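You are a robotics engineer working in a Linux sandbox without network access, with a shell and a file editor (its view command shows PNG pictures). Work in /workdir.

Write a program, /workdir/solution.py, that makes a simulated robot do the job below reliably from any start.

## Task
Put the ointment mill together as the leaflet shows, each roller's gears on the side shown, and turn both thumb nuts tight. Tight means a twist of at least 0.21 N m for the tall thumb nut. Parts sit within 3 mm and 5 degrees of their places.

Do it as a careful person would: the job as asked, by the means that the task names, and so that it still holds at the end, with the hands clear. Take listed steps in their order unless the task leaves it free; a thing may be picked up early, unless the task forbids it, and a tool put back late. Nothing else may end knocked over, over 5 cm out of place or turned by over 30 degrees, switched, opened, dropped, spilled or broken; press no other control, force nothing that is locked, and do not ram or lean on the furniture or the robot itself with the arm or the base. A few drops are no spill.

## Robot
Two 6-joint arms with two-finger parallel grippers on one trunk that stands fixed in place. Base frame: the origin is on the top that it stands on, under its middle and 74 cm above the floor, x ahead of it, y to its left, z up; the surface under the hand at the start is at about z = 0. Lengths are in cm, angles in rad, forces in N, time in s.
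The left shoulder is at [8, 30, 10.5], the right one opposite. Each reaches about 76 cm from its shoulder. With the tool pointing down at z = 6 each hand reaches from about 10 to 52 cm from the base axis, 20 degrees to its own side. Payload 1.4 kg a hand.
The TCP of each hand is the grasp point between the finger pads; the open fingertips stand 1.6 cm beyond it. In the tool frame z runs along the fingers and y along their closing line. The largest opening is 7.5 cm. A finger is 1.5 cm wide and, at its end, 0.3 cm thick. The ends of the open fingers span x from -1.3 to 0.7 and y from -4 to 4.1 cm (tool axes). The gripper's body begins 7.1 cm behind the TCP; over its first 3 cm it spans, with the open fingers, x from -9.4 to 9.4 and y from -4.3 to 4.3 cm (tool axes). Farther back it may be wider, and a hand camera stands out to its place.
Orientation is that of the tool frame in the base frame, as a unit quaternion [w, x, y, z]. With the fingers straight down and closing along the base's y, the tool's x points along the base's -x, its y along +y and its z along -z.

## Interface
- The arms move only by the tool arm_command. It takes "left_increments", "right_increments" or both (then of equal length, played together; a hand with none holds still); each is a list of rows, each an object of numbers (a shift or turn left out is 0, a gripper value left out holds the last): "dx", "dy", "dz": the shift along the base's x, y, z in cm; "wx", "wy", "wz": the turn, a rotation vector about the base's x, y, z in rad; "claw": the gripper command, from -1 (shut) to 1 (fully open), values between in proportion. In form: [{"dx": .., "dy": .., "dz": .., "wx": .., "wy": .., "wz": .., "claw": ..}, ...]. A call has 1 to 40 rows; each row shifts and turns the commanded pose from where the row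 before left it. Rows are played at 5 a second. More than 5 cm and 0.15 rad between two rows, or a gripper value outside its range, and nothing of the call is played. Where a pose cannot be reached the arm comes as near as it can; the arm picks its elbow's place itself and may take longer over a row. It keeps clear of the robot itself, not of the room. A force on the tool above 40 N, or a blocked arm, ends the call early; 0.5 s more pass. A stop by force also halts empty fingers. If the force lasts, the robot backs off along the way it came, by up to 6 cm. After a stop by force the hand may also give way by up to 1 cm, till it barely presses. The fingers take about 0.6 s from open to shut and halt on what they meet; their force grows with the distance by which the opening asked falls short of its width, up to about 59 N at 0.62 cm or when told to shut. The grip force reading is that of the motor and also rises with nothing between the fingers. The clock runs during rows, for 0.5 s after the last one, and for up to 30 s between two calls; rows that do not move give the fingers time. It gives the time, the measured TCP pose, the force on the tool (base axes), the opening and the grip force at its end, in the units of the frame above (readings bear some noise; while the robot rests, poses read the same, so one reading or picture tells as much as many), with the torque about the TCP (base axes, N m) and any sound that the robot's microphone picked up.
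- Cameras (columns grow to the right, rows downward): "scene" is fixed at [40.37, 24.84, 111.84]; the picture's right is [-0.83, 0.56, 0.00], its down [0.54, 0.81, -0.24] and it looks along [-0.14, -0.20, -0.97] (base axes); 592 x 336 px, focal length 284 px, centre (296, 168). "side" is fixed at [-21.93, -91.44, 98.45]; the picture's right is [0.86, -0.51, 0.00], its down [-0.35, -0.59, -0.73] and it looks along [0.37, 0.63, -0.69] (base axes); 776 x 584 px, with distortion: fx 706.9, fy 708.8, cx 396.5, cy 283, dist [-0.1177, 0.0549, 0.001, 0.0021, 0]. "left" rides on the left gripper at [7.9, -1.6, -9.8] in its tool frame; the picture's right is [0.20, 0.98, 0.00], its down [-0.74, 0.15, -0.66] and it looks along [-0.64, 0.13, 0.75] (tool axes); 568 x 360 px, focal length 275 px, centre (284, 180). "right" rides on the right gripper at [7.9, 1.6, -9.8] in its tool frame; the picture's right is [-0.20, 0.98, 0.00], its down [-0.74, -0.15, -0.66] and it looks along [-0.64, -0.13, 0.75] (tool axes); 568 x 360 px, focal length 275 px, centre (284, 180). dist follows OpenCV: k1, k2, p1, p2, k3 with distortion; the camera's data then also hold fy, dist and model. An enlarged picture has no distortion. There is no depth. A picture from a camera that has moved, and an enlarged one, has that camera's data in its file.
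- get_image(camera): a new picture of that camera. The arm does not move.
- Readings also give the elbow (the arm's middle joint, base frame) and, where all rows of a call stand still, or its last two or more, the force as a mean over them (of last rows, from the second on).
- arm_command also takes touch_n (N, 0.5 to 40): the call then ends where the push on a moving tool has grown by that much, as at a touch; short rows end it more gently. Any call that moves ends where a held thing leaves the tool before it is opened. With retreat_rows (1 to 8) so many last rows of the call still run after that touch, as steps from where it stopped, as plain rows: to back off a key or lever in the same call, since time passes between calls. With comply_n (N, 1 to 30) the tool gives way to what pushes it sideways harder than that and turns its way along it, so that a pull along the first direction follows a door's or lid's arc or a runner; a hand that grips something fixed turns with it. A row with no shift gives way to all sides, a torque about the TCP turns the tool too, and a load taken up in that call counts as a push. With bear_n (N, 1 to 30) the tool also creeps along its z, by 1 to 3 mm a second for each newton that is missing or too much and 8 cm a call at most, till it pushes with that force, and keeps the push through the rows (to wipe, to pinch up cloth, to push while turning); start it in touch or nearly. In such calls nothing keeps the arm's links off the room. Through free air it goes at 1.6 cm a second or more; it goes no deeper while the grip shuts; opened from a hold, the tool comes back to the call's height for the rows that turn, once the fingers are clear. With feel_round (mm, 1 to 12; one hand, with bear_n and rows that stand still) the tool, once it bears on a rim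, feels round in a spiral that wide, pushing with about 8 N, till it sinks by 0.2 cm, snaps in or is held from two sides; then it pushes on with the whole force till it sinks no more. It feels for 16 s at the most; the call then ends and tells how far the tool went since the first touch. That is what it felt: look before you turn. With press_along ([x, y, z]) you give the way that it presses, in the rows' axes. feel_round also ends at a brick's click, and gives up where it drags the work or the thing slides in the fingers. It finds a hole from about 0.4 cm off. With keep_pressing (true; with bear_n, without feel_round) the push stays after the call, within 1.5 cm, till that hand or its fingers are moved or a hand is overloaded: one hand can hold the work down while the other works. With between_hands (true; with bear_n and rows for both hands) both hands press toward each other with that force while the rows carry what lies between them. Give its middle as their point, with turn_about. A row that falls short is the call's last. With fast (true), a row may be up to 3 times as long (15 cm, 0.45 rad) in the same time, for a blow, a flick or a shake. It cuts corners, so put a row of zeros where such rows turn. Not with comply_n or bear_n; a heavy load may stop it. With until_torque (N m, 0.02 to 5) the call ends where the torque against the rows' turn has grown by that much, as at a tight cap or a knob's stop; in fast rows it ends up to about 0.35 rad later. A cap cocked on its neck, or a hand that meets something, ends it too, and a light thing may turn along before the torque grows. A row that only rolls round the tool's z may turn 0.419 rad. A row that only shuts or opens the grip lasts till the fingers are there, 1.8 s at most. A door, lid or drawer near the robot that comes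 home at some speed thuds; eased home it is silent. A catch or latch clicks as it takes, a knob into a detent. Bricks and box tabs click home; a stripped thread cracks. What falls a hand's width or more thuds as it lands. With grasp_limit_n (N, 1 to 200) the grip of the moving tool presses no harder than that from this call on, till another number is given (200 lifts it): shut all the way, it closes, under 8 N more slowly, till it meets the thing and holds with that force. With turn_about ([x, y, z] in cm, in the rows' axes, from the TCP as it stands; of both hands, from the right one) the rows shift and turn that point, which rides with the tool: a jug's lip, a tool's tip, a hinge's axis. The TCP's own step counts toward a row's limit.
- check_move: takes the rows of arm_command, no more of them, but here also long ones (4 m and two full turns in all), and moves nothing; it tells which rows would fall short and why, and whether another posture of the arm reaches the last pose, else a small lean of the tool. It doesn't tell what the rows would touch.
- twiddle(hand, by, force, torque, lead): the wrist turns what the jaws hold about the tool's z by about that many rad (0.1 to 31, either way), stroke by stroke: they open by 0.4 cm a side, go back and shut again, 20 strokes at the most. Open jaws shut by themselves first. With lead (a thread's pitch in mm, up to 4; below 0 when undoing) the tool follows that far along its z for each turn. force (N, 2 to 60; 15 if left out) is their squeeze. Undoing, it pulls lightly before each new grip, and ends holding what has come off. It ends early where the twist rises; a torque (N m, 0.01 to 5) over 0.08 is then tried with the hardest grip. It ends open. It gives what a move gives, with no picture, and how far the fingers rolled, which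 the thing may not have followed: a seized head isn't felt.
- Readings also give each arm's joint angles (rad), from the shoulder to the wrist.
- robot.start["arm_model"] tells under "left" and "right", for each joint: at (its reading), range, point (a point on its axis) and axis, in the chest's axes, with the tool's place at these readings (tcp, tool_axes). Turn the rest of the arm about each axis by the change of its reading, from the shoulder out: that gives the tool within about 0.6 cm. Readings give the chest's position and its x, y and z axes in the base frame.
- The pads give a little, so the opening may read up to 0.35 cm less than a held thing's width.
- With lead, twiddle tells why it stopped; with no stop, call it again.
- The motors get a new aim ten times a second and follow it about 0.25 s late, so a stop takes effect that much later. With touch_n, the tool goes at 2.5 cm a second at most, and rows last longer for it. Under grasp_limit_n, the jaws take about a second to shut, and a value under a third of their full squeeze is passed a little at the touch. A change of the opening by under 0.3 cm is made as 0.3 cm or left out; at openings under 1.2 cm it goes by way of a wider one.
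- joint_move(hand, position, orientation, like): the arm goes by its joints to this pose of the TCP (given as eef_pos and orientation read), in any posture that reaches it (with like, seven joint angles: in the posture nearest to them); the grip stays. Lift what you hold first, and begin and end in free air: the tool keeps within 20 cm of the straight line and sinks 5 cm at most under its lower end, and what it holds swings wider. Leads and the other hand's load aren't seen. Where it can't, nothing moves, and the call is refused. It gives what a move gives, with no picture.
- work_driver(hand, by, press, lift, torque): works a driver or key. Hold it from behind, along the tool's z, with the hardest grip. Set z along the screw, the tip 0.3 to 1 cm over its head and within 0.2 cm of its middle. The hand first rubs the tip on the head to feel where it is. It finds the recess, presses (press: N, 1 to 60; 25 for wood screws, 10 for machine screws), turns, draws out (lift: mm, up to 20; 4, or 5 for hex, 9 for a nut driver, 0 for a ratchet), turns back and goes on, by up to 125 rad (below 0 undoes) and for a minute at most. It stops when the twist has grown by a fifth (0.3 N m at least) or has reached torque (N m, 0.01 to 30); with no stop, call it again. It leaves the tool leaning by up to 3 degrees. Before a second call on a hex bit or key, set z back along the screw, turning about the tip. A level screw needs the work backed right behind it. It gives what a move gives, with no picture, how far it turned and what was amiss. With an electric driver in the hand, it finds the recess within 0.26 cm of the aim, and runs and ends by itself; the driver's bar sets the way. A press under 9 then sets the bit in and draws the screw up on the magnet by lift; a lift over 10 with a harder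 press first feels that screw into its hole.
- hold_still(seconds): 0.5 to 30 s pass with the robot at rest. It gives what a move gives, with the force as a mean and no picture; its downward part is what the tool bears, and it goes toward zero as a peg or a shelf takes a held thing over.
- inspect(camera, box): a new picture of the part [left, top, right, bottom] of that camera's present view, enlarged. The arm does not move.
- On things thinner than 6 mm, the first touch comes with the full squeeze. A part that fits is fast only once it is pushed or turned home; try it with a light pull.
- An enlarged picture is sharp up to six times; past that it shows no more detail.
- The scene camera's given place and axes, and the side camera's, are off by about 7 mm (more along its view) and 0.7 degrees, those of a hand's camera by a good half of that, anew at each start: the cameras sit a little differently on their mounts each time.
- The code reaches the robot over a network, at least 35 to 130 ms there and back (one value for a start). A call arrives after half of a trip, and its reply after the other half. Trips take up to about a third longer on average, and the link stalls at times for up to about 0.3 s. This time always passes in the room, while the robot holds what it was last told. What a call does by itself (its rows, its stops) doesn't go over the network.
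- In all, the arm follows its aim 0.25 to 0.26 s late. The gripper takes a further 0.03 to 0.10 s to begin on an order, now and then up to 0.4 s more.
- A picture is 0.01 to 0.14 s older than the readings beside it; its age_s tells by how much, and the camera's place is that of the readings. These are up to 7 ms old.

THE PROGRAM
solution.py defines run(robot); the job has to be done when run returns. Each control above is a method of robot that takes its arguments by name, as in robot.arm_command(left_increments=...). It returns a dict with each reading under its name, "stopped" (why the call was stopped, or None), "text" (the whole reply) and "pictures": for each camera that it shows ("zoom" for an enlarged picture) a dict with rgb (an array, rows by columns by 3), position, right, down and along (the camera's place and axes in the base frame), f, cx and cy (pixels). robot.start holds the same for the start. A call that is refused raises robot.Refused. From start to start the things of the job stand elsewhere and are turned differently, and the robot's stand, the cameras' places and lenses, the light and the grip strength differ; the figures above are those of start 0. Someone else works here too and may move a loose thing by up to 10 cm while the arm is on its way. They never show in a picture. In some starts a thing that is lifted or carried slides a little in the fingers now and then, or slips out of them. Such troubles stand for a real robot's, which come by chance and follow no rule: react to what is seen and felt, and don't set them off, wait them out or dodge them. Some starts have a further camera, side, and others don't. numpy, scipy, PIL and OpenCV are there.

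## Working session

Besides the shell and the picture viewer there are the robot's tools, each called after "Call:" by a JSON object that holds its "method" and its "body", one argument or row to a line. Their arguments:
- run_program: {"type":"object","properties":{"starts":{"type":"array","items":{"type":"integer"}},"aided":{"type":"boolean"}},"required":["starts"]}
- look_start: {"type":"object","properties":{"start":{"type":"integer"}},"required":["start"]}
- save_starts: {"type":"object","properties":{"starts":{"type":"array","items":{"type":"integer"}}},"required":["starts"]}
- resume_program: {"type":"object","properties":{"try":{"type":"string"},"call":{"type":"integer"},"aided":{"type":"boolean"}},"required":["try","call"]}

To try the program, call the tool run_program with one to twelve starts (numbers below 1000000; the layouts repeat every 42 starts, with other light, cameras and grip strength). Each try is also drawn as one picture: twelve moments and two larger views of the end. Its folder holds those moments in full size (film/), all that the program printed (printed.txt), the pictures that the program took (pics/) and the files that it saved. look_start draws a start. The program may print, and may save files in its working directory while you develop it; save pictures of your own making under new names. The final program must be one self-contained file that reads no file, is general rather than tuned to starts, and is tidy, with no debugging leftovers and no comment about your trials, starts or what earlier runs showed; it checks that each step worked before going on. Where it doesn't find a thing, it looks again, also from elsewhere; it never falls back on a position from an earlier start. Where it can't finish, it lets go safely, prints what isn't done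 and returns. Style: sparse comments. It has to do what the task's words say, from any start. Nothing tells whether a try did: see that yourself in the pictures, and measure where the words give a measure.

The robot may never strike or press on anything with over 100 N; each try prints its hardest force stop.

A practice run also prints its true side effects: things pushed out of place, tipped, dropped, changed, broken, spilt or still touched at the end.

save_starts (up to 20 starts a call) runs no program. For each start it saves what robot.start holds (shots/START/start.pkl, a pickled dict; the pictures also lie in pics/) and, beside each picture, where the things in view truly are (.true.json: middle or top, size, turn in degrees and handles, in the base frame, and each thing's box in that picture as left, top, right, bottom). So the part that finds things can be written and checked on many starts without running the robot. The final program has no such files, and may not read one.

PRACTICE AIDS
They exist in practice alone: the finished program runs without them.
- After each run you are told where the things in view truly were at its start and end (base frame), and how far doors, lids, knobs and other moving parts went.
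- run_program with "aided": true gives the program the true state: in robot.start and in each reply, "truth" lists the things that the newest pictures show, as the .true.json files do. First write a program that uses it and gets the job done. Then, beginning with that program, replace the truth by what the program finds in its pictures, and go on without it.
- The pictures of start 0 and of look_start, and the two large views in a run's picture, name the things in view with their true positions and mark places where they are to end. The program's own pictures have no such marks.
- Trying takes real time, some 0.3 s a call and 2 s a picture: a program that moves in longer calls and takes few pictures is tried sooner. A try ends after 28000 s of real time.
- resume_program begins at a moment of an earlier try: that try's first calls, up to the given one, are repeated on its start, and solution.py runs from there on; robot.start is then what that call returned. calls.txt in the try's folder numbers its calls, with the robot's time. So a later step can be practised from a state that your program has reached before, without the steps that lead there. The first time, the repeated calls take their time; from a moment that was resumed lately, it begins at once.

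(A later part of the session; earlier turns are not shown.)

```bash
cd /workdir && cat src/d_view.py src/e_arm.py
```

```text
# ---------------------------------------------------------------- pictures

Match = collections.namedtuple("Match", "T share count")


def camera_pose(picture):
    U, _, V = np.linalg.svd(np.array([picture[axis] for axis in ("right", "down", "along")]).T)
    return pose(U @ V, picture["position"])


def grown(mask, pixels):
    kernel = cv2.getStructuringElement(cv2.MORPH_ELLIPSE, (2 * pixels + 1,) * 2)
    return cv2.dilate(mask.astype(np.uint8), kernel) > 0


class View:
    """A picture with its pinhole camera. `covers` are the (model, pose, growth) of all that may stand in the way."""

    def __init__(self, rgb, camera, f, centre):
        self.rgb, self.camera, self.f, self.centre = np.ascontiguousarray(rgb), camera, f, np.array(centre)
        self.size = np.array(rgb.shape[1::-1])
        self.seen, self.fingers = np.ones(rgb.shape[:2], bool), np.zeros(rgb.shape[:2], bool)
        self.table_colour = None

    @property
    def eye(self):
        return self.camera[:3, 3]

    def project(self, P):
        P = apply(inv(self.camera), P)
        return np.clip(P[..., :2] / np.maximum(P[..., 2:], 0.01) * self.f + self.centre, -2e4, 2e4)

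    def ground(self, uv, z=0.0):
        """Where the rays of these pixels reach the height z."""
        ray = np.insert((uv - self.centre) / self.f, 2, 1, axis=-1) @ self.camera[:3, :3].T
        return self.eye + ray * (z - self.eye[2]) / np.minimum(ray[..., 2:], -0.05)

    def at(self, image, uv):
        u, v = np.moveaxis(np.clip(uv, 0, self.size - 1).astype(int), -1, 0)
        return image[v, u]

    def shows(self, P, covers=()):
        uv = self.project(P)
        shown = ((uv > 3) & (uv < self.size - 3)).all(1) & self.at(self.seen, uv)
        for model, T, growth in covers:
            back = inv(T)
            shown[shown] = ~model.hides(apply(back, self.eye), apply(back, P[shown]), growth)
        return shown

    def silhouette(self, model, T, corner=(0, 0), size=None, scale=1.0):
        image = np.zeros((self.size if size is None else size)[::-1], np.uint8)
        for solid in model.solids:
            uv = (self.project(apply(T, solid.corners)) - corner) * scale - 0.5
            cv2.fillConvexPoly(image, cv2.convexHull(np.int32(uv * 8)), 1, shift=3)
        return image > 0

    def colours(self):
        """Masks of the colours, told by how they differ from the table's."""
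        smooth = cv2.GaussianBlur(self.rgb.astype(np.float32), (0, 0), 1.2)
        r, g, b = np.moveaxis(np.log((smooth + 6) / np.float32(self.table_colour + 6)), -1, 0)
        u, v, dark = r - g, b - g, r + g + b < -1.8
        bare = (np.hypot(u, v) < 0.075) & ~dark
        pale = (np.hypot(u - 0.13, v - 0.09) < 0.12) & ~bare
        return dict(bare=bare, pale=pale, black=grown(~grown(~(pale & dark), 2), 5) & dark, blue=(v - u > 0.13) & (v > 0.12),
                    yellow=(v < -0.25) & (u > 0.12), red=(u > 0.43) & (v > -0.25), green=u < -0.2)

    def image(self):
        """The picture in units of its own grain."""
        image = cv2.GaussianBlur(np.sqrt(self.rgb + np.float32(10)), (0, 0), 0.7)
        steps = norm(image[::4, 2::4] - image[::4, :-2:4], axis=2)[self.seen[::4, 2::4]]
        return image / max(float(np.percentile(steps, 40)), 0.06)

    def slopes(self):
        """The direction of the edges at each pixel, as a complex number of twice the angle."""
        smooth = cv2.GaussianBlur(self.image, (0, 0), 2.2)
        gx, gy = cv2.Sobel(smooth, -1, 1, 0), cv2.Sobel(smooth, -1, 0, 1)
        xx, xy, yy = (gx * gx).sum(2), (gx * gy).sum(2), (gy * gy).sum(2)
        return (xx - yy + 2j * xy) / (xx + yy + 30)

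    def mute(self, kind, covers):
        """Keeps searches off the edges that the covers account for, and off those far from the kind's colour."""
        uv = np.int32(np.vstack([self.edges(model, T, covers)[1] for model, T, _ in covers]))
        known = np.zeros_like(self.seen)
        known[uv[:, 1], uv[:, 0]] = True
        self.slopes *= ~grown(known, 3) & ~grown(self.fingers, 5) & (grown(self.colours[kind.colour], 6) | (kind not in (BAR, NUT)))

    def edges(self, model, T, covers=(), every=1):
        """The model's visible edge points, their pixels and their normals in the picture."""
        P, t = model.outline(apply(inv(T), self.eye), every)
        shown = self.shows(apply(T, P), covers)
        P, ahead = apply(T, P[shown]), apply(T, (P + 0.01 * t)[shown])
        uv = self.project(P)
        return P, uv, unit(self.project(ahead) - uv)[:, ::-1] * (1, -1)

    def steps(self, uv, normals, reach):
        """Offsets and weights of the steps in colour along the normals."""
        s = np.arange(-reach - 2, reach + 3)
        lines = uv[:, None] + s[:, None] * normals[:, None] - 0.5
        profile = sum(cv2.remap(self.image, np.float32(lines + k * normals[:, None, ::-1] * (1, -1)), None, cv2.INTER_LINEAR,
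                                borderMode=cv2.BORDER_REPLICATE) for k in (-2, 0, 2)) / 3
        rise = norm(profile[:, 2:] - profile[:, :-2], axis=2)
        a, b, c = rise[:, :-2], rise[:, 1:-1], rise[:, 2:]
        offsets = s[2:-2] + np.clip(0.5 * (a - c) / np.minimum(a - 2 * b + c, -1e-6), -0.5, 0.5)
        return offsets, ((b >= a) & (b > c)) * np.clip(1 - 1.3 / np.maximum(b, 1), 0, 1)

    def fit(self, model, prior, spread, covers=(), start=None, pivot=None, reaches=(10, 7, 4, 3, 3)):
        """Lays the model's edges on the picture's. The prior is off by about `spread`, in the pivot's axes.

        Gives the pose, the share of the visible edge points that were found, and their count."""
        pivot = shift(*apply(prior, model.middle)) if pivot is None else pivot
        T, share = prior if start is None else start, 0.0
        stiffness = np.diag(np.array(spread) ** -2.0)
        for reach in reaches:
            P, uv, normals = self.edges(model, T, covers)
            if len(P) < 12:
                return Match(T, 0.0, len(P))
            offsets, strengths = self.steps(uv, normals, reach)
            moved = T @ inv(prior) @ pivot
            C = apply(inv(self.camera), P)
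            slope = np.c_[normals, -(normals * C[:, :2]).sum(1) / C[:, 2]] * self.f / C[:, 2:] @ (inv(self.camera) @ moved)[:3, :3]
            J, d, pull = np.c_[slope, np.cross(apply(inv(moved), P), slope)], np.zeros(6), stiffness @ gap(moved, pivot)
            for width in reach * np.array([0.5, 0.4, 0.3, 0.3]):
                near = strengths * np.exp(-0.5 * ((offsets - (J @ d)[:, None]) / width) ** 2)
                best = near.argmax(1)[:, None]
                weights = near.max(1) / (2 * width) ** 2 * min(1, 200 / len(P))
                d = np.linalg.solve(J.T * weights @ J + stiffness,
                                    J.T * weights @ np.take_along_axis(offsets, best, 1)[:, 0] + pull)
            T = moved @ nudge(d) @ inv(moved) @ T
            share = (np.exp(-0.5 * (offsets - (J @ d)[:, None]) ** 2) * np.minimum(strengths / 0.6, 1)).max(1).sum() / (len(P) + 4)
        return Match(T, share, len(P))

    def best_fit(self, model, prior, spread, covers, starts, pivot=None, rounds=5, scatter=0.3, kind=None):
        """The best fit from these starts, and from others strewn round the best so far. With a kind, its colour counts."""
        pivot = shift(*apply(prior, model.middle)) if pivot is None else pivot
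        if kind:
            field = np.where(self.colours[kind.colour], 1.0, -1.0) * ~self.fingers
            field /= self.silhouette(kind.painted, prior).sum() + 2000

        def merit(found):
            colour = field[self.silhouette(kind.painted, found.T)].sum() if kind else 0
            return found.share + colour - 0.01 * ((gap(pivot, found.T @ inv(prior) @ pivot) / spread) ** 2).sum()

        best = max((self.fit(model, prior, spread, covers, start, pivot) for start in starts), key=merit)
        sizes = np.minimum(np.multiply(spread, 0.6), scatter * np.repeat((1, 0.1), 3)) * np.linspace(1.4, 0.4, rounds)[:, None]
        for d in rng.normal(0, sizes):
            start = pivot @ nudge(d) @ inv(pivot) @ best.T
            best = max(best, self.fit(model, prior, spread, covers, start, pivot, (7, 5, 4, 3, 3)), key=merit)
        return best

    def search(self, model, poses, reach, covers=()):
        """These poses, best first, each shifted across the picture by up to the reach to where its edges suit."""
        found = [(-1.0, poses[0])]
        for T in poses:
            P, uv, normals = self.edges(model, T, covers, 1 + len(model.p) // 700)
            if len(P) >= 12:
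                per_cm = self.f / apply(inv(self.camera), P)[:, 2].mean()
                span = np.arange(-round(reach * per_cm / 3), round(reach * per_cm / 3) + 1) * 3
                moves = np.stack(np.meshgrid(span, span), -1).reshape(-1, 2)
                scores = (self.at(self.slopes, uv + moves[:, None]) @ (normals @ (1, -1j)) ** 2).real / len(P)
                move = self.camera[:3, :2] @ moves[scores.argmax()] / per_cm
                found.append((scores.max(), shift(*move) @ T))
        return [T for _, T in sorted(found, key=lambda pair: -pair[0])][:len(poses)]

    def slide(self, model, poses, reach, covers):
        """The best three of a search, brought back along the line of sight to the level on which they stood."""
        guesses = np.array(self.search(model, poses, reach, covers)[:3])
        there = apply(guesses, model.middle)
        heights = there[:, 2] - lowest(model, guesses) + lowest(model, poses[0])
        return shift(*(self.ground(self.project(there), heights[:, None]) - there).T) @ guesses

    def seek(self, kind, T, reach, covers):
        """The best fit of a thing that stands as at T, or about the reach aside."""
        model, spread = kind.model, (reach, reach, 0.4, 0.012, 0.012, 0.2)
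        guesses = self.slide(model, about(apply(T, model.middle), rz(np.linspace(-0.06, 0.06, 7) * reach)) @ T, reach, covers)
        rough = self.best_fit(model, T, spread, covers, [T, *guesses], rounds=30, scatter=0.9, kind=kind).T
        return self.best_fit(model, T, spread, covers, rough @ shift(np.array([0, -4.2, 4.2])), rounds=10, kind=kind)

    def recognise(self, kind, T, reach, covers):
        """Like seek, but the thing may also stand the other way round or have tipped over."""
        def evidence(match):
            return (match.share - 0.4) * match.count + 0.5 * (self.paint(kind, match.T, covers) - 0.4).sum() * (kind in ROLLERS)

        found = self.seek(kind, T, reach, covers)
        if kind in (BAR, CHUTE, *ROLLERS):
            found = max(found, self.seek(kind, T @ rz(PI), reach, covers), key=evidence)
        if len(kind.rests) > 1 and lowest(kind.model, T) < 1.5:
            turned = shift(*apply(T, kind.model.middle)[:2], lowest(kind.model, T)) @ rz(ALL_ROUND)
            ways = [turned @ shift(*-apply(rest, kind.model.middle)[:2]) @ rest for rest in kind.rests]
            rivals = [self.seek(kind, self.slide(kind.model, poses, reach, covers)[0], reach, covers) for poses in ways]
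            found = max(found, *rivals, key=lambda match: match.share + 0.08 * (match is found))
        if kind is BAR:
            return found._replace(T=max(found.T @ rz(HALVES), key=lambda way: self.hole(way, covers) + 0.001 * way[:, 0] @ T[:, 0]))
        return found

    def paint(self, kind, T, covers=()):
        """For points strewn over the thing's visible painted side: whether they have its colour."""
        P = apply(T, kind.painted.surface)
        return self.at(self.colours[kind.colour], self.project(P[self.shows(P, [*covers, (kind.model, T, 0)])]))

    def painted(self, kind, T, covers=()):
        return np.r_[self.paint(kind, T, covers), [0.6] * 5].mean()

    def hole(self, T, covers=()):
        """How plainly a bar at T shows its hole: below 0 where there is none, 0 where that cannot be seen."""
        line = apply(T, np.linspace((0.9, 0, 3.6), (3.3, 0, 3.6), 17))
        if unit(self.eye - line[8]) @ T[:3, 2] < 0.3 or not self.shows(line[5:12], covers).all():
            return 0.0
        red = self.at(self.rgb[..., 0], self.project(line[self.shows(line, covers)])) + 5.0
        return np.log(np.median(red) / red.min()) - 0.12


class Plan(View):
    """Pictures from one place, laid out on the table's plane."""
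    CELL, FLAT = 0.13, (2, 2, 0.01, 0.002, 0.002, 0.2)

    def __init__(self, eye):
        size = np.int32(np.array([156, 78]) / self.CELL)
        super().__init__(np.zeros((*size[::-1], 3), np.uint8), shift(*eye) @ rz(-PI / 2) @ rx(PI), eye[2] / self.CELL,
                         (np.array([78, 76]) - eye[1::-1]) / self.CELL)
        self.seen[:] = False

    def shade(self, parts, margin):
        return grown(np.any([self.seen & False] + [self.silhouette(model, T) for model, T, *_ in parts], axis=0), margin)

    def paste(self, view, wanted):
        corners = view.size * np.float32([(0.3, 0.3), (0.7, 0.3), (0.7, 0.7), (0.3, 0.7)])
        H = cv2.getPerspectiveTransform(np.float32(corners - 0.5), np.float32(self.project(view.ground(corners)) - 0.5))
        size = tuple(self.size.tolist())
        inside = wanted & (cv2.warpPerspective(np.uint8(view.seen) * 255, H, size) == 255)
        self.rgb[inside] = cv2.warpPerspective(view.rgb, H, size)[inside]
        self.seen |= inside
        for stale in ("colours", "image", "slopes", "table"):
            vars(self).pop(stale, None)

    def table(self):
        """The table's top, with all that stands on it."""
        _, labels, stats, _ = cv2.connectedComponentsWithStats(np.uint8(~grown(~(self.colours["bare"] & self.seen), 3)))
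        large = np.r_[False, stats[1:, cv2.CC_STAT_AREA] > 3000]
        points = cv2.findNonZero(np.uint8(large[labels]))
        top = np.zeros(self.seen.shape, np.uint8)
        return top > 0 if points is None else cv2.fillConvexPoly(top, cv2.convexHull(points), 1) > 0

    def guesses(self, kind, taken):
        """Poses, best first, at which the thing's silhouette suits a patch of its colour."""
        free = self.seen & self.table & ~taken
        patches = np.uint8(self.colours[kind.colour] & free)
        _, labels, stats, centres = cv2.connectedComponentsWithStats(cv2.morphologyEx(patches, cv2.MORPH_OPEN, np.ones((3, 3))))
        layers = [(kind.painted, self.colours[kind.colour])] + [(kind.model, ~self.colours["bare"])] * (kind.painted is not kind.model)
        fields = [np.where(mask, np.float32(1), np.float32(-1)) * free for _, mask in layers]
        scale, found = min(1.0, 3.5 / kind.model.radius), []
        half = np.full(2, int(kind.model.radius * 1.5 / self.CELL * scale))
        for rest, label in itertools.product(kind.rests, range(1, len(stats))):
            area, middle = stats[label, cv2.CC_STAT_AREA] * scale ** 2, apply(rest, kind.model.middle)
            place = self.ground(centres[label], middle[2])
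            poses = shift(*place) @ rz(np.linspace(-0.3, 0.3, 13) if kind is LEAFLET else ALL_ROUND) @ shift(*-middle) @ rest
            corner = centres[label] - half / scale
            if area < 0.25 * self.silhouette(kind.painted, poses[0], corner, 2 * half, scale).sum():
                continue
            M = np.c_[np.eye(2) * scale, 2 * half - centres[label] * scale]
            windows = [cv2.warpAffine(field, M, tuple((4 * half).tolist())) for field in fields]
            turned = []
            for T in poses:
                shapes = [np.float32(self.silhouette(model, T, corner, 2 * half, scale)) for model, _ in layers]
                suits = sum(cv2.matchTemplate(w, s, cv2.TM_CCORR) / (s.sum() + 1) for w, s in zip(windows, shapes)) / len(layers)
                _, score, _, spot = cv2.minMaxLoc(suits)
                there = self.ground(centres[label] + (spot - half) / scale, middle[2])
                score -= 0.5 * max(0, 1 - shapes[0].sum() / area) + 0.1 * (rest[2, 2] < 0.9)
                turned.append((score, shift(*there - place) @ T))
            scores = np.array([score for score, _ in turned])
            peaks = np.flatnonzero(scores >= np.max([np.roll(scores, k) for k in range(-3, 4)], axis=0))
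            found += [turned[i] for i in sorted(peaks, key=lambda i: -scores[i])[:4]]
        return sorted(found, key=lambda guess: -guess[0])

    def refit(self, model, T, reach, covers):
        turned = about(apply(T, model.middle), rz(np.linspace(-0.12, 0.12, 7) * reach ** 0.5)) @ T
        return self.best_fit(model, T, self.FLAT, covers, self.search(model, turned, reach, covers)[:3] + [T])

    def find(self, kind, taken, covers, least):
        """The pose of a thing of this kind that lies on the table, or None."""
        def merit(entry):
            suits, found = entry
            return suits + found.share + 0.3 * (kind in ROLLERS and found.share > 0.55)

        guesses = [(suits, T) for suits, T in self.guesses(kind, taken) if 6 < T[0, 3] < 68 or kind is LEAFLET]
        rough = sorted(((suits, self.fit(kind.model, T, self.FLAT, covers)) for suits, T in guesses[:12]), key=merit)
        rough = [entry for entry in rough[:-3] if entry[1].T[2, 2] > 0.9 and len(kind.rests) > 1][-1:] + rough[-3:]
        fine = [(suits, self.refit(kind.model, found.T, 1, covers)) for suits, found in rough if suits + found.share > 0.75]
        fine = [entry for entry in fine if merit(entry) > least and (entry[1].share > 0.4 or kind is LEAFLET)]
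        if fine:
            T = max(fine, key=merit)[1].T
            return max(T @ rz(HALVES), key=self.hole) if kind is BAR else T


# ---------------------------------------------------------------- arms

LOW = np.array([-2.4, -1.2, 0.5, -1.5, -1.3, -2.03])
HIGH = np.array([2.4, 1.9, 2.9, 1.5, 1.3, 2.03])
STANCES = np.array([(2.0, -0.2, 1.5, 1.4, 0, 0), (0.1, -0.65, 1.8, 1.4, 0, 0), (1.1, -0.65, 1.8, 1.4, 0, 0),
                    (0.0, 0.5, 0.7, 1.4, 0, 0), (0.8, 0.55, 0.7, 1.4, 0, 0), (1.8, 0.55, 0.7, 1.4, 0, 0)])
WRIST_TO_TOOL = ry(PI) @ shift(4.4, 0, 16.63)
FRICTION = np.array([0.010, 0.0175, 0.018, 0.021, 0.016, 0.016])
SHOULDER, STEERING = np.eye(6)[1], [0, 3, 4, 5]
STIFFNESS = np.array([8000, 8000, 8000, 1000, 1000, 1000])
LEAST_STEP = np.array([0.003, 0.007, 0.010, 0.005, 0.006, 0.004])
STEP_SCATTER = np.array([0.002, 0.004, 0.006, 0.003, 0.002, 0.002])
SWING = np.array([0.009, 0, 0, 0.028, 0.015, 0.03])
FULL_OPENING = 7.5
LINKS = [Model([box((-3.5, 3.5), (-4.5, 4.5), (-3, 30))]), Model([box((-3.5, 28), (-4.5, 4.5), (-3, 9.5))]),
         Model([box((-4, 4), (-4, 4), (-10.5, 3.5))])]


class Arm:
    """One arm. Its true joint angles q are those read plus offsets that are found by looking."""

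    def __init__(self, robot, name, side):
        self.robot, self.name, self.side = robot, name, side
        self.correction = np.eye(4)
        self.offset = np.zeros(6)
        self.stiction = {way: np.full(6, 0.005) for way in BOTH}
        self.load = self.hold = None
        self.note(robot.start)
        self.aim = self.read
        self.mount = inv(self.tool) @ camera_pose(robot.start["pictures"][name])

    @property
    def base(self):
        return self.correction @ shift(6, 30 * self.side, 10.5)

    def links(self, q):
        q = np.asarray(q, float)
        shoulder = self.base @ rz(q[..., 0]) @ shift(2) @ ry(q[..., 1])
        elbow = shoulder @ shift(z=26.4) @ ry(q[..., 2] - PI / 2)
        forearm = elbow @ shift(24.5, 0, 6) @ ry(q[..., 3] - PI / 2)
        return shoulder, elbow, forearm, forearm @ shift(z=-7.4) @ rx(q[..., 4]) @ rz(q[..., 5]) @ WRIST_TO_TOOL

    def fk(self, q):
        return self.links(q)[3]

    def ik(self, T):
        W = inv(self.base) @ T @ inv(WRIST_TO_TOOL)
        swing = np.arctan2(W[..., 1, 3], W[..., 0, 3])
        W = rz(-swing) @ W
        pitch = np.arctan2(W[..., 0, 2], W[..., 2, 2])
        r, z = W[..., 0, 3] - 2 + 7.4 * np.sin(pitch), W[..., 2, 3] + 7.4 * np.cos(pitch)
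        upper, fore = 26.4, np.hypot(24.5, 6)
        bend = np.arccos(np.clip((r * r + z * z - upper ** 2 - fore ** 2) / (2 * upper * fore), -1, 1))
        lean = np.arctan2(r, z) - np.arctan2(fore * np.sin(bend), upper + fore * np.cos(bend))
        bend = bend + np.arctan2(6, 24.5)
        return np.stack([swing, lean, bend, pitch + PI - lean - bend, -np.arcsin(np.clip(W[..., 1, 2], -1, 1)),
                         np.arctan2(W[..., 1, 0], W[..., 1, 1])], -1)

    def reach(self, T):
        """Joint angles for tool poses, leaned outward about the finger ends as far as the joints need."""
        for _ in range(8):
            q = self.ik(T)
            excess = np.maximum((q - self.offset - HIGH)[..., 3], (LOW + self.offset - q)[..., 2]) + 0.01
            hinge = shift(*np.moveaxis(apply(T, (0, 0, TIP)), -1, 0)) @ rz(q[..., 0])
            T = hinge @ ry(-0.4 * np.clip(excess, 0, 0.3)) @ inv(hinge) @ T
        return q

    def reserve(self, q):
        """How far these angles are from the joints' ends."""
        return np.minimum(q - self.offset - LOW, HIGH + self.offset - q).min(-1)

    @property
    def q(self):
        return self.read + self.offset

    @property
    def tool(self):
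        return self.fk(self.q)

    def friction(self, q):
        """How far each motor's aim has to lead for the joint to move."""
        return FRICTION + 0.0176 * SHOULDER * np.maximum(np.sin(q[..., 1:2]), -0.6)

    def sag(self, q):
        """What the motors' aim needs on top of these angles to bear the weight."""
        own = np.array([0, -0.004, -0.003, 0, 0, 0])
        if not self.load:
            return own
        heights = apply(self.fk(q[..., None, :] + 1e-4 * np.eye(7, 6)) @ self.hold, self.load.model.middle)[..., 2]
        return own + self.load.kind.weight * (heights[..., :6] - heights[..., 6:]) / 1e-4 / STIFFNESS

    @property
    def hand(self):
        return hand_model(self.side, round(max(self.opening, 0) * 5) / 5)

    def body(self, q):
        return list(zip(LINKS + [self.hand[0]], self.links(q)))

    def stance(self, i=0):
        return STANCES[i] * (self.side, 1, 1, 1, 1, 1) + self.offset

    def note(self, reply):
        w, x, y, z = reply[self.name + "_orientation"]
        self.read = self.ik(self.correction @ pose(Rotation.from_quat([x, y, z, w]).as_matrix(), reply[self.name + "_eef_pos"]))
        self.opening = reply[self.name + "_gripper_width"]
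        self.force, self.moment = (np.array(reply[self.name + key]) for key in ("_ft_force", "_moment"))

    def command(self, rows, **options):
        """Gives the reason if the rows were cut short; the motors' aim is then set anew."""
        reply = self.robot.arm_command(**{self.name + "_increments": rows}, **options)
        self.note(reply)
        stopped = reply["stopped"] or next((key for key in reply if "out of reach" in key), None)
        if stopped:
            self.aim = self.read
            with contextlib.suppress(self.robot.Refused):
                self.jump(self.q)
        return stopped

    def play(self, aims, **options):
        """Drives the motors through these aims, a row for each where the step allows."""
        rows = []
        for aim in np.clip(aims, LOW - 0.025, HIGH + 0.025):
            for n in itertools.count(2):
                T = inv(self.correction) @ self.fk(np.linspace(self.aim, aim, n))
                moves, turns = np.diff(T[:, :3, 3], axis=0), rotvec(T[1:] @ inv(T[:-1]))
                if norm(moves, axis=1).max() < 4.9 and norm(turns, axis=1).max() < 0.147:
                    break
            rows += [dict(zip(("dx", "dy", "dz", "wx", "wy", "wz"), row)) for row in np.c_[moves, turns].tolist()]
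            self.aim = aim
        for first in range(0, len(rows), 40):
            stopped = self.command(rows[first:first + 40], **options)
            if stopped:
                raise Trouble(f"the {self.name} arm stopped: {stopped}")

    def jump(self, q):
        """Goes there by the robot's own joint move, after which the motors' aim is known exactly."""
        T = inv(self.correction) @ self.fk(q - self.offset)
        x, y, z, w = Rotation.from_matrix(T[:3, :3]).as_quat()
        self.note(self.robot.joint_move(hand=self.name, position=T[:3, 3].tolist(), orientation=[w, x, y, z]))
        self.aim = q - self.offset

    def follow(self, path, **options):
        """Follows joint angles, with each motor's aim leading by its friction."""
        path = np.vstack([self.q, path])
        lead = self.friction(path[1:]) * np.clip(np.diff(path, axis=0) / 0.001, -1, 1)
        path = path - self.offset + self.sag(path)
        self.play([path[0] + 0.7 * lead[0], *(path[1:] + lead), path[-1] + lead[-1], path[-1]], **options)

    def line(self, goal, step=0.8):
        """Moves the tool straight to the goal."""
        d = gap(self.tool, goal)
        n = int(max(norm(d[:3]), 20 * norm(d[3:])) / step) + 1
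        path = self.reach(np.array([self.tool @ nudge(d * (i + 1) / n) for i in range(n)]))
        if self.reserve(path).min() < -0.03:
            raise Trouble(f"the {self.name} arm does not reach there")
        self.follow(path)

    def pulse(self, step):
        """Makes the joints slip by a small step, and learns how hard each sticks."""
        before, way = self.read, np.sign(step)
        centre = before + self.sag(self.q) + step
        lead = way * (self.friction(self.q) + np.where(way > 0, self.stiction[1], self.stiction[-1]))
        self.play([centre + lead, centre + lead, centre])
        short = np.clip((step - self.read + before) * way, -0.008, 0.008)
        for s in BOTH:
            self.stiction[s] = np.clip(self.stiction[s] + 0.6 * short * (way == s), -0.008, 0.022)

    def miss(self, goal, points, tolerance, coast):
        """How far these points of the tool are from the goal, in tolerances, and how each joint changes that.

        With coast, the goal lies lower and is to be reached later by the shoulder alone."""
        T = self.fk(self.q + 1e-4 * np.eye(7, 6))
        rows = np.c_[((apply(T, points) - apply(goal, points)) / tolerance).reshape(7, -1), gap(goal, T)[:, 3:] / 0.04]
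        off, J = rows[6], (rows[:6] - rows[6]).T / 1e-4
        heights = np.arange(len(points)) * 3 + 2
        return [x - coast * np.multiply.outer(J[:, 1], x[heights].sum(0) / J[heights, 1].sum()) for x in (off, J)]

    def trim(self, goal, points, tolerance, coast=False, tries=8):
        """Pulses joints till the points are within the tolerance, along the base's axes. Gives the count of pulses."""
        joints = STEERING if coast else range(6)
        for attempt in range(tries + 1):
            off, J = self.miss(goal, points, tolerance, coast)
            if abs(off).max() < 1 + 0.6 * attempt / tries or attempt == tries:
                return attempt
            options = []
            for used in (list(c) for n in range(1, 7) for c in itertools.combinations(joints, n)):
                step, d = np.zeros(6), np.linalg.lstsq(J[:, used], -off, rcond=None)[0]
                step[used] = np.sign(d) * np.clip(abs(d), LEAST_STEP[used], 0.06)
                options.append((norm(off + J @ step) ** 2 + norm(J[:, used] * STEP_SCATTER[used]) ** 2, step))
            self.pulse(min(options, key=lambda option: option[0])[1])

    def steer(self, goal, points):
        """The step of base and wrist that puts these points over the goal."""
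        off, J = self.miss(goal, points, 0.15, True)
        return np.linalg.lstsq(J[:, STEERING], -off, rcond=None)[0].clip(-0.04, 0.04) @ np.eye(6)[STEERING]

    def lowering(self, depth):
        return SHOULDER * depth / (norm(self.tool[:2, 3] - self.base[:2, 3]) - 2)

    def dip(self, depth):
        """Lowers the tool by the shoulder alone, while friction holds the other joints."""
        step = self.lowering(depth)
        lead = (self.friction(self.q) + 0.7 * self.stiction[1 if depth > 0 else -1].clip(0)) * np.sign(step)
        self.play(self.read + self.sag(self.q) + [*np.linspace(lead, step + lead, 4), step + lead, step])

    def jiggle(self, step, press, size):
        """Bears down by the shoulder while base and wrist take a step and swing about it, swelling and dying away."""
        rows, press = np.arange(36)[:, None], press * SHOULDER
        waves = np.sin(2 * PI * rows / (5.0, 3.3, 1, 5.6, 6.3, 4.4) + rng.uniform(0, 2 * PI, 6))
        swing = (FRICTION * (SWING > 0) + size * SWING * np.sin(PI * rows / 35)) * waves + 0.4 * press * (waves - 1)
        down = self.friction(self.q) * SHOULDER + press
        self.play(self.read + step + self.sag(self.q) + [*(swing + down), down, down, press])

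    def claw(self, opening):
        self.command([{"claw": float(np.clip(2 * opening / FULL_OPENING - 1, -1, 1))}, {"dx": 0.0}], grasp_limit_n=200)

    def holds(self, kind, grip):
        return max(0.1, kind.width(grip) - 0.5) < self.opening < kind.width(grip) + 0.4

    @property
    def loaded(self):
        return self.load and self.holds(self.load.kind, inv(self.hold))

    def rest(self):
        self.note(self.robot.hold_still(seconds=0.5))
```

```bash
cd /workdir && cat mk.sh tr lg fl hs; ls dev runs | head -120; cat dev/x2.py
```

```text
#!/bin/bash
cd /workdir; cat src/*.py dev/harness.py dev/$1.py > solution.py; python3 -m py_compile solution.py
#!/bin/bash
for d in /workdir/runs/$(printf %03d $1)_start${2:-*}; do echo -n "${d##*start}: "; grep -E "TROUBLE|KEY|STOPPED|EXC|CHECK .* False" $d/log.txt | sed 's/#[0-9]* / /; s/TROUBLE //; s/ looks.*//' | cut -c1-${W:-75} | uniq -c -f1 | sed 's/^ *1 //; s/^ *\([0-9]*\) \([0-9]\)/\1x \2/' | tr '\n' ';'; echo; done
#!/bin/bash
# lg RUN START [from-regex] [grep -v regex]
sed -n "/${3:-CHECKPOINT 0}/,\$p" /workdir/runs/$(printf %03d $1)_start$2{,_*}/log.txt 2>/dev/null | grep -Ev "${4:-ZZZ}" | sed 's/ frame \[[^]]*\] -90//; s/ myaw / y/' | cut -c1-${W:-140}
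#!/bin/bash
sed 's/mine-true.*//; s/err.*] w/w/; s/#[0-9]* / /' | awk '/fit v/{k=$3 $4; if(k==p){next}; p=k;print;next}{p="";print}'
#!/bin/bash
for d in /workdir/runs/$(printf %03d $1)_start${2:-*}; do echo -n "${d##*start}: "; grep -E " DROP |HUNT|TROUBLE|STOPPED|EXC|CHECK .* False" $d/log.txt | grep -v "on purpose" | sed -E 's/#[0-9]* / /; s/TROUBLE (the )?//; s/ looks.*//; s/ myaw.*//; s/ yaw -?[0-9]+//; s/bearing |thumb | roller|drip //g; s/is not where it was seen/nw/; s/is to be seen//; s/mine-true //; s/TRUE //; s/ [0-9]+s tilt/ t/; s/tilt /t/; s/^[0-9]+ //' | cut -c1-${W:-75} | uniq -c | sed 's/^ *1 //; s/^ *\([0-9]*\) /\1x /' | head -${N:-14} | tr '\n' ';'; echo; done
dev:
a1.py
a10.py
a11.py
a2.py
a3.py
a4.py
a5.py
a6.py
a7.py
a8.py
a9.py
anc_025.pkl
anc_027.pkl
ba.py
ds.py
e1.py
e2.py
e3.py
e4.py
e5.py
e6.py
e7.py
e8.py
e9.py
ed.py
eng.py
g1.py
g2.py
harness.py
he.pkl
he.py
he2.py
he3.py
he4.py
k0.py
kin0.py
lay.py
lib.py
m.png
m1.py
m2.png
m2.py
mont.py
n1.py
old_geom.py
p.py
pf.py
pf2.py
pf3.py
riv_bar.pkl
riv_nut.pkl
src_025
t1.py
t10.py
t11.py
t12.py
t13.py
t14.py
t15.py
t16.py
t17.py
t18.py
t19.py
t2.py
t20.py
t21.py
t22.py
t23.py
t24.py
t25.py
t26.py
t27.py
t3.py
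t4.py
t5.py
t6.py
t7.py
t8.py
t9.py
tt.py
v1.py
v2.py
v3.py
w1.py
w2.py
x1.py
x2.py
x3.py
x4.py
x5.py

runs:
002_start1
005_start0
006_start0
006_start1
006_start5
007_start0
008_start3
009_start0
009_start13
009_start17
009_start2
009_start20
009_start38
009_start5
009_start8
010_start0
010_start28
011_start1
011_start2
012_start1
012_start6
013_start1
014_start0
014_start13
014_start20
014_start38
015_start32
def main(robot,b):
    if b is None:
        b=Job(robot); b.done=CFG.get('first',0); b.persist(b.prepare)
    for seat in SEATS[b.done:]:
        b.tried.clear(); b.placed.clear(); b.arms[0].rest(); checkpoint(b,b.done)
        b.persist(b.install,seat)
        b.done+=1
    for arm in b.arms: b.stand(arm)
    log('DONE')
```

```bash
cd /workdir && cat src/c_parts.py
```

```text
# ---------------------------------------------------------------- the parts (cm; x, y as in the assembled mill)

SLOTS = (6.7, 2.5, -1.7)
STUD_X, STUD_Y, STUD_TOP = 4.6, 6.25, 14.3
FLOOR, WALL_TOP, AXLE = 3.0, 11.5, 8.5
TIP = 1.5
UPRIGHT = np.eye(4)[None]


def slotted(lo, hi, slots):
    """The spans that the slots leave standing."""
    ends = sorted([lo, hi] + [slot + 0.55 * s for slot in slots for s in BOTH])
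    return zip(ends[::2], ends[1::2])


def pin(centre, foot, top, taper, tip):
    return Solid([(*p, z) for radius, z in ((0.28, foot), (0.28, top - taper), (tip, top)) for p in circle(centre, radius, 12)], smooth=True)


def frame_model():
    solids = [box((-10.1, 10.1), (-8.48, 8.48), (0.5, FLOOR), bevel=0.3),
              box((-4.29, -4.04), (-5.45, 5.45), (FLOOR, 3.13)), box((8.6, 9.1), (-5.55, 5.55), (FLOOR, 4.15))]
    for s in BOTH:
        y, low, top = (5.55 * s, 6.95 * s), AXLE - 0.5, WALL_TOP
        solids += [pin((-7.35, 6.41 * s), FLOOR, 4.52, 0.3, 0.1), pin((STUD_X, STUD_Y * s), top, STUD_TOP + 0.03, 0.13, 0.19),
                   box((-4.1, 9.1), y, (FLOOR, low))]
        solids += [prism([(low, a), (low, b), (top - 0.3, b), (top, b - 0.3), (top, a + 0.3), (top - 0.3, a)],
                         1, *y, bevel=0.06) for a, b in slotted(-4.1, 9.1, SLOTS)]
    return Model(solids)


def rack_model():
    solids = [box((-7, 7), (-12.42, 12.42), (0, 0.3), bevel=0.1)]
    for s in BOTH:
        x = (5.86 * s, 6.66 * s)
        solids += [box(x, (-12.42, 7.28), (0.3, 3.4))]
        solids += [box(x, y, (3.4, 4.48)) for y in slotted(-12.42, 7.28, [T[1, 3] for T in CRADLES])]
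    return Model(solids)


def roller_model(*discs):
    end = max(8.28, *(x for _, x, _ in discs))
    return Model([drum((0, 0), 2.08, 0, -5.22, 5.22, bevel=0.25), drum((0, 0), 0.48, 0, -8.28, end)]
                 + [drum((0, 0), radius, 0, a, b, bevel=0.1) for radius, a, b in discs])


def pan_model():
    def ring(inset):
        return [(x * 5.35 + (0.65 - inset) * np.cos(a), y * 4.57 + (0.65 - inset) * np.sin(a))
                for k, (x, y) in enumerate(((1, 1), (-1, 1), (-1, -1), (1, -1))) for a in (k + np.arange(3) / 2) * PI / 2]
    outer, inner = ring(0), ring(0.2)
    return Model([prism([outer[i - 1], outer[i], inner[i], inner[i - 1]], 2, 0.05, 1.78, bevel=0.13, smooth=True) for i in range(12)]
                 + [prism(ring(0.15), 2, 0.12, 0.3, smooth=True)])


def bar_model():
    legs = [box((x - 0.49, x + 0.49), (-0.69, 0.69), (0, 2.41), bevel=0.06) for x in (-4.2, 0, 4.2)]
    return Model([box((-6.2, 6.2), (-0.71, 0.71), (2.41, 3.6), bevel=0.06)] + legs, rim((2.1, 0), 0.377, 3.6))


def hopper_model():
    solids, holes = [], []
    for s in BOTH:
        solids += [box((1.85 * s, 2.19 * s), (-4.79, 4.79), (0, 3.7)), box((-1.85, 1.85), (4.45 * s, 4.79 * s), (0, 3.7)),
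                   box((-1.2, 1.2), (4.79 * s, 7.4 * s), (2.0, 2.4))]
        holes += rim((0, STUD_Y * s), 0.397, 2.4)
    return Model(solids, holes)


def nut_model():
    return Model([drum((0, 0), 0.734, 2, 0, 1.58), drum((0, 0), 1.38, 2, 1.58, 2.89, bevel=0.08)], rim((0, 0), 0.33, 2.89))


def chute_model():
    solids, holes = [prism([(1.63, -2.64), (5.26, 2.92), (5.1, 3.02), (1.47, -2.54)], 1, -4.6, 4.6)], []
    for s in BOTH:
        solids += [prism([(0, -2.8), (0, 2.2), (6.3, 2.2), (6.56, 1.94), (6.56, -0.11), (3.57, -2.8)], 1, 4.6 * s, 5.2 * s,
                         bevel=0.08), box((-1.4, 0.6), (5.2 * s, 7.4 * s), (0, 0.75), bevel=0.06)]
        holes += rim((-0.4, 6.4 * s), 0.375, 0.75)
    return Model(solids, holes)


def fingers(opening, pieces=4):
    sections = ((1.46, -0.53, 0, 0.27), (-1.19, -2.86, 0.02, 0.75), (-3.7, -5.1, 0.3, 1.78), (-5.6, -9.4, 0.3, 2.5),
                (-7.1, -9.4, 0, 1.5))
    return [Solid([(x, s * (opening / 2 + y), z) for z, back, *faces in sections[i:i + 2] for x in (back, 0.58) for y in faces])
            for s in BOTH for i in range(pieces)]


@functools.lru_cache(None)
def hand_model(side, opening):
    """The whole hand, and the part of it that its own camera sees."""
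    seen = fingers(opening) + [box((-9.6, 0.7), (-4.3, 4.3), (-9.6, -7.1))]
    rod = [(x, y + a, z + b) for x, y, z in ((-1.5, 0, -12.3), (8, -1.7 * side, -11)) for a, b in circle((0, 0), 0.5, 4)]
    return Model(seen + [prism(circle((-4.4, 0), 3, 8), 2, -17, -9.6), Solid(rod),
                         box((7.4, 9.7), (-0.5 * side, -2.9 * side), (-11.7, -9.3))]), Model(seen)


def grips_at(points, across, pitches, bite, ways=(0, PI)):
    """Tool poses that come from `across`'s z and close along its y, with the finger ends `bite` past each point."""
    return [shift(*point) @ across @ rz(way) @ ry(PI + pitch) @ shift(z=bite - TIP)
            for point in points for way in ways for pitch in np.radians(pitches)]


def lowest(model, T):
    return (T[..., 2, :3] @ model.corners.T).min(-1) + T[..., 2, 3]


def grounded(model, poses):
    return shift(z=-np.minimum(lowest(model, poses), 0)) @ poses


class Kind:
    """A sort of thing: its shape and colour, its symmetries (turns), how it may come to lie (rests),
    how it may be set down (lays) and how it may be held."""

    def __init__(self, name, model, colour, turns=UPRIGHT, rests=UPRIGHT, lays=None, grips=(), width=0.0, slack=2.0, weight=0.3,
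                 painted=None):
        self.name, self.model, self.colour, self.slack, self.weight = name, model, colour, slack, weight
        self.turns, self.grips, self.painted = turns, np.array(grips), Model(painted) if painted else model
        self.rests, self.lays = grounded(model, rests), grounded(model, rests if lays is None else lays)
        self.widths = np.broadcast_to(width, 3)

    def width(self, grip):
        """How wide it is between the fingers."""
        return self.widths[abs(grip[:3, 1]).argmax()]


def roller(colour, slope, *discs):
    model = roller_model(*discs)
    return Kind(colour + " roller", model, colour, rx(ALL_ROUND), ry([-slope]), width=4.15, slack=1.7, weight=4.6,
                painted=model.solids[2:], grips=grips_at([(0, 0, 0)], rz(0), range(-50, 11, 5), 0.6))


HALVES, ALL_ROUND, PITCHES = np.array([0, PI]), np.arange(48) * PI / 24, range(-50, 21, 10)
CRADLES = [shift(0, y, 3.9) for y in (-9.95, -2.45, 5.05)]
FRAME = Kind("frame", frame_model(), "blue")
LEAFLET = Kind("leaflet", Model([prism([(0, -9.65), (0, 9.65), (26.5, 4.6)], 1, -21, 21)]), "pale")
RACK = Kind("rack", rack_model(), "pale")
FULL_RACK = Kind("rack", Model(RACK.model.solids + [drum(T[1:3, 3], 2.08, 0, -5.22, 5.22, bevel=0.25) for T in CRADLES]), "pale")
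RACK_BAY = Model([box((-7, 7), (-12.42, 7.28), (0, 4.48))])
RED = roller("red", 0.032, (2.62, -8.16, -7.24), (3.17, 8.87, 10.09))
YELLOW = roller("yellow", 0.043, (1.63, -8.16, -7.24), (2.62, 7.24, 8.16))
GREEN = roller("green", 0.0, (1.63, 7.24, 8.16))
ROLLERS = (RED, YELLOW, GREEN)
PAN = Kind("drip pan", pan_model(), "pale", rz(HALVES), width=0.33, slack=1.4, weight=0.8,
           painted=[box((-5.95, 5.95), (-5.15, 5.15), (1.6, 1.75))],
           grips=grips_at([(-5.92, y, 1.2) for y in (-2.6, -1.3, 0, 1.3, 2.6)], rz(PI / 2), PITCHES, 0.5)
           + grips_at([(0, 5.14, 1.2)], rz(0), PITCHES, 0.5))
BAR = Kind("bearing bar", bar_model(), "yellow", rests=rx(np.arange(4) * PI / 2), width=(0, 1.4, 3.6), weight=2.2,
           grips=grips_at([(x, 0, 3.1) for x in (0, -4.2, 4.2)], rz(0), PITCHES, 0.35)
           + [grip for side, z in ((1, 1.8), (2, 1.1), (3, 1.8))
              for grip in grips_at([(x, 0, z) for x in (-4.2, 4.2)], rx(side * PI / 2), PITCHES, 0.2)])
HOPPER = Kind("hopper", hopper_model(), "pale", rz(HALVES), width=4.4, grips=grips_at([(0, 0, 2.4)], rz(PI / 2), PITCHES, 1.0))
NUT_LEAN = 1.21
NUT = Kind("thumb nut", nut_model(), "black", rz(ALL_ROUND), ry([0, NUT_LEAN, PI / 2, PI]), ry([0, NUT_LEAN, -NUT_LEAN, 1.9, -1.9]),
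           grips_at([(0, 0, 2.35)], rz(0), range(-110, 111, 10), 0.5, [0]) + grips_at([(0, 0, 2)], rz(0), range(120, 241, 10), 0.4, [0]),
           width=2.75, slack=2.4)
CHUTE = Kind("chute", chute_model(), "pale", width=0.6, slack=1.8,
             grips=grips_at([(0.2, 4.9 * s, 5.3) for s in BOTH], rz(0), PITCHES, 0.6))
LOOSE = (*ROLLERS, PAN, CHUTE, HOPPER, BAR, BAR, NUT, NUT)
```

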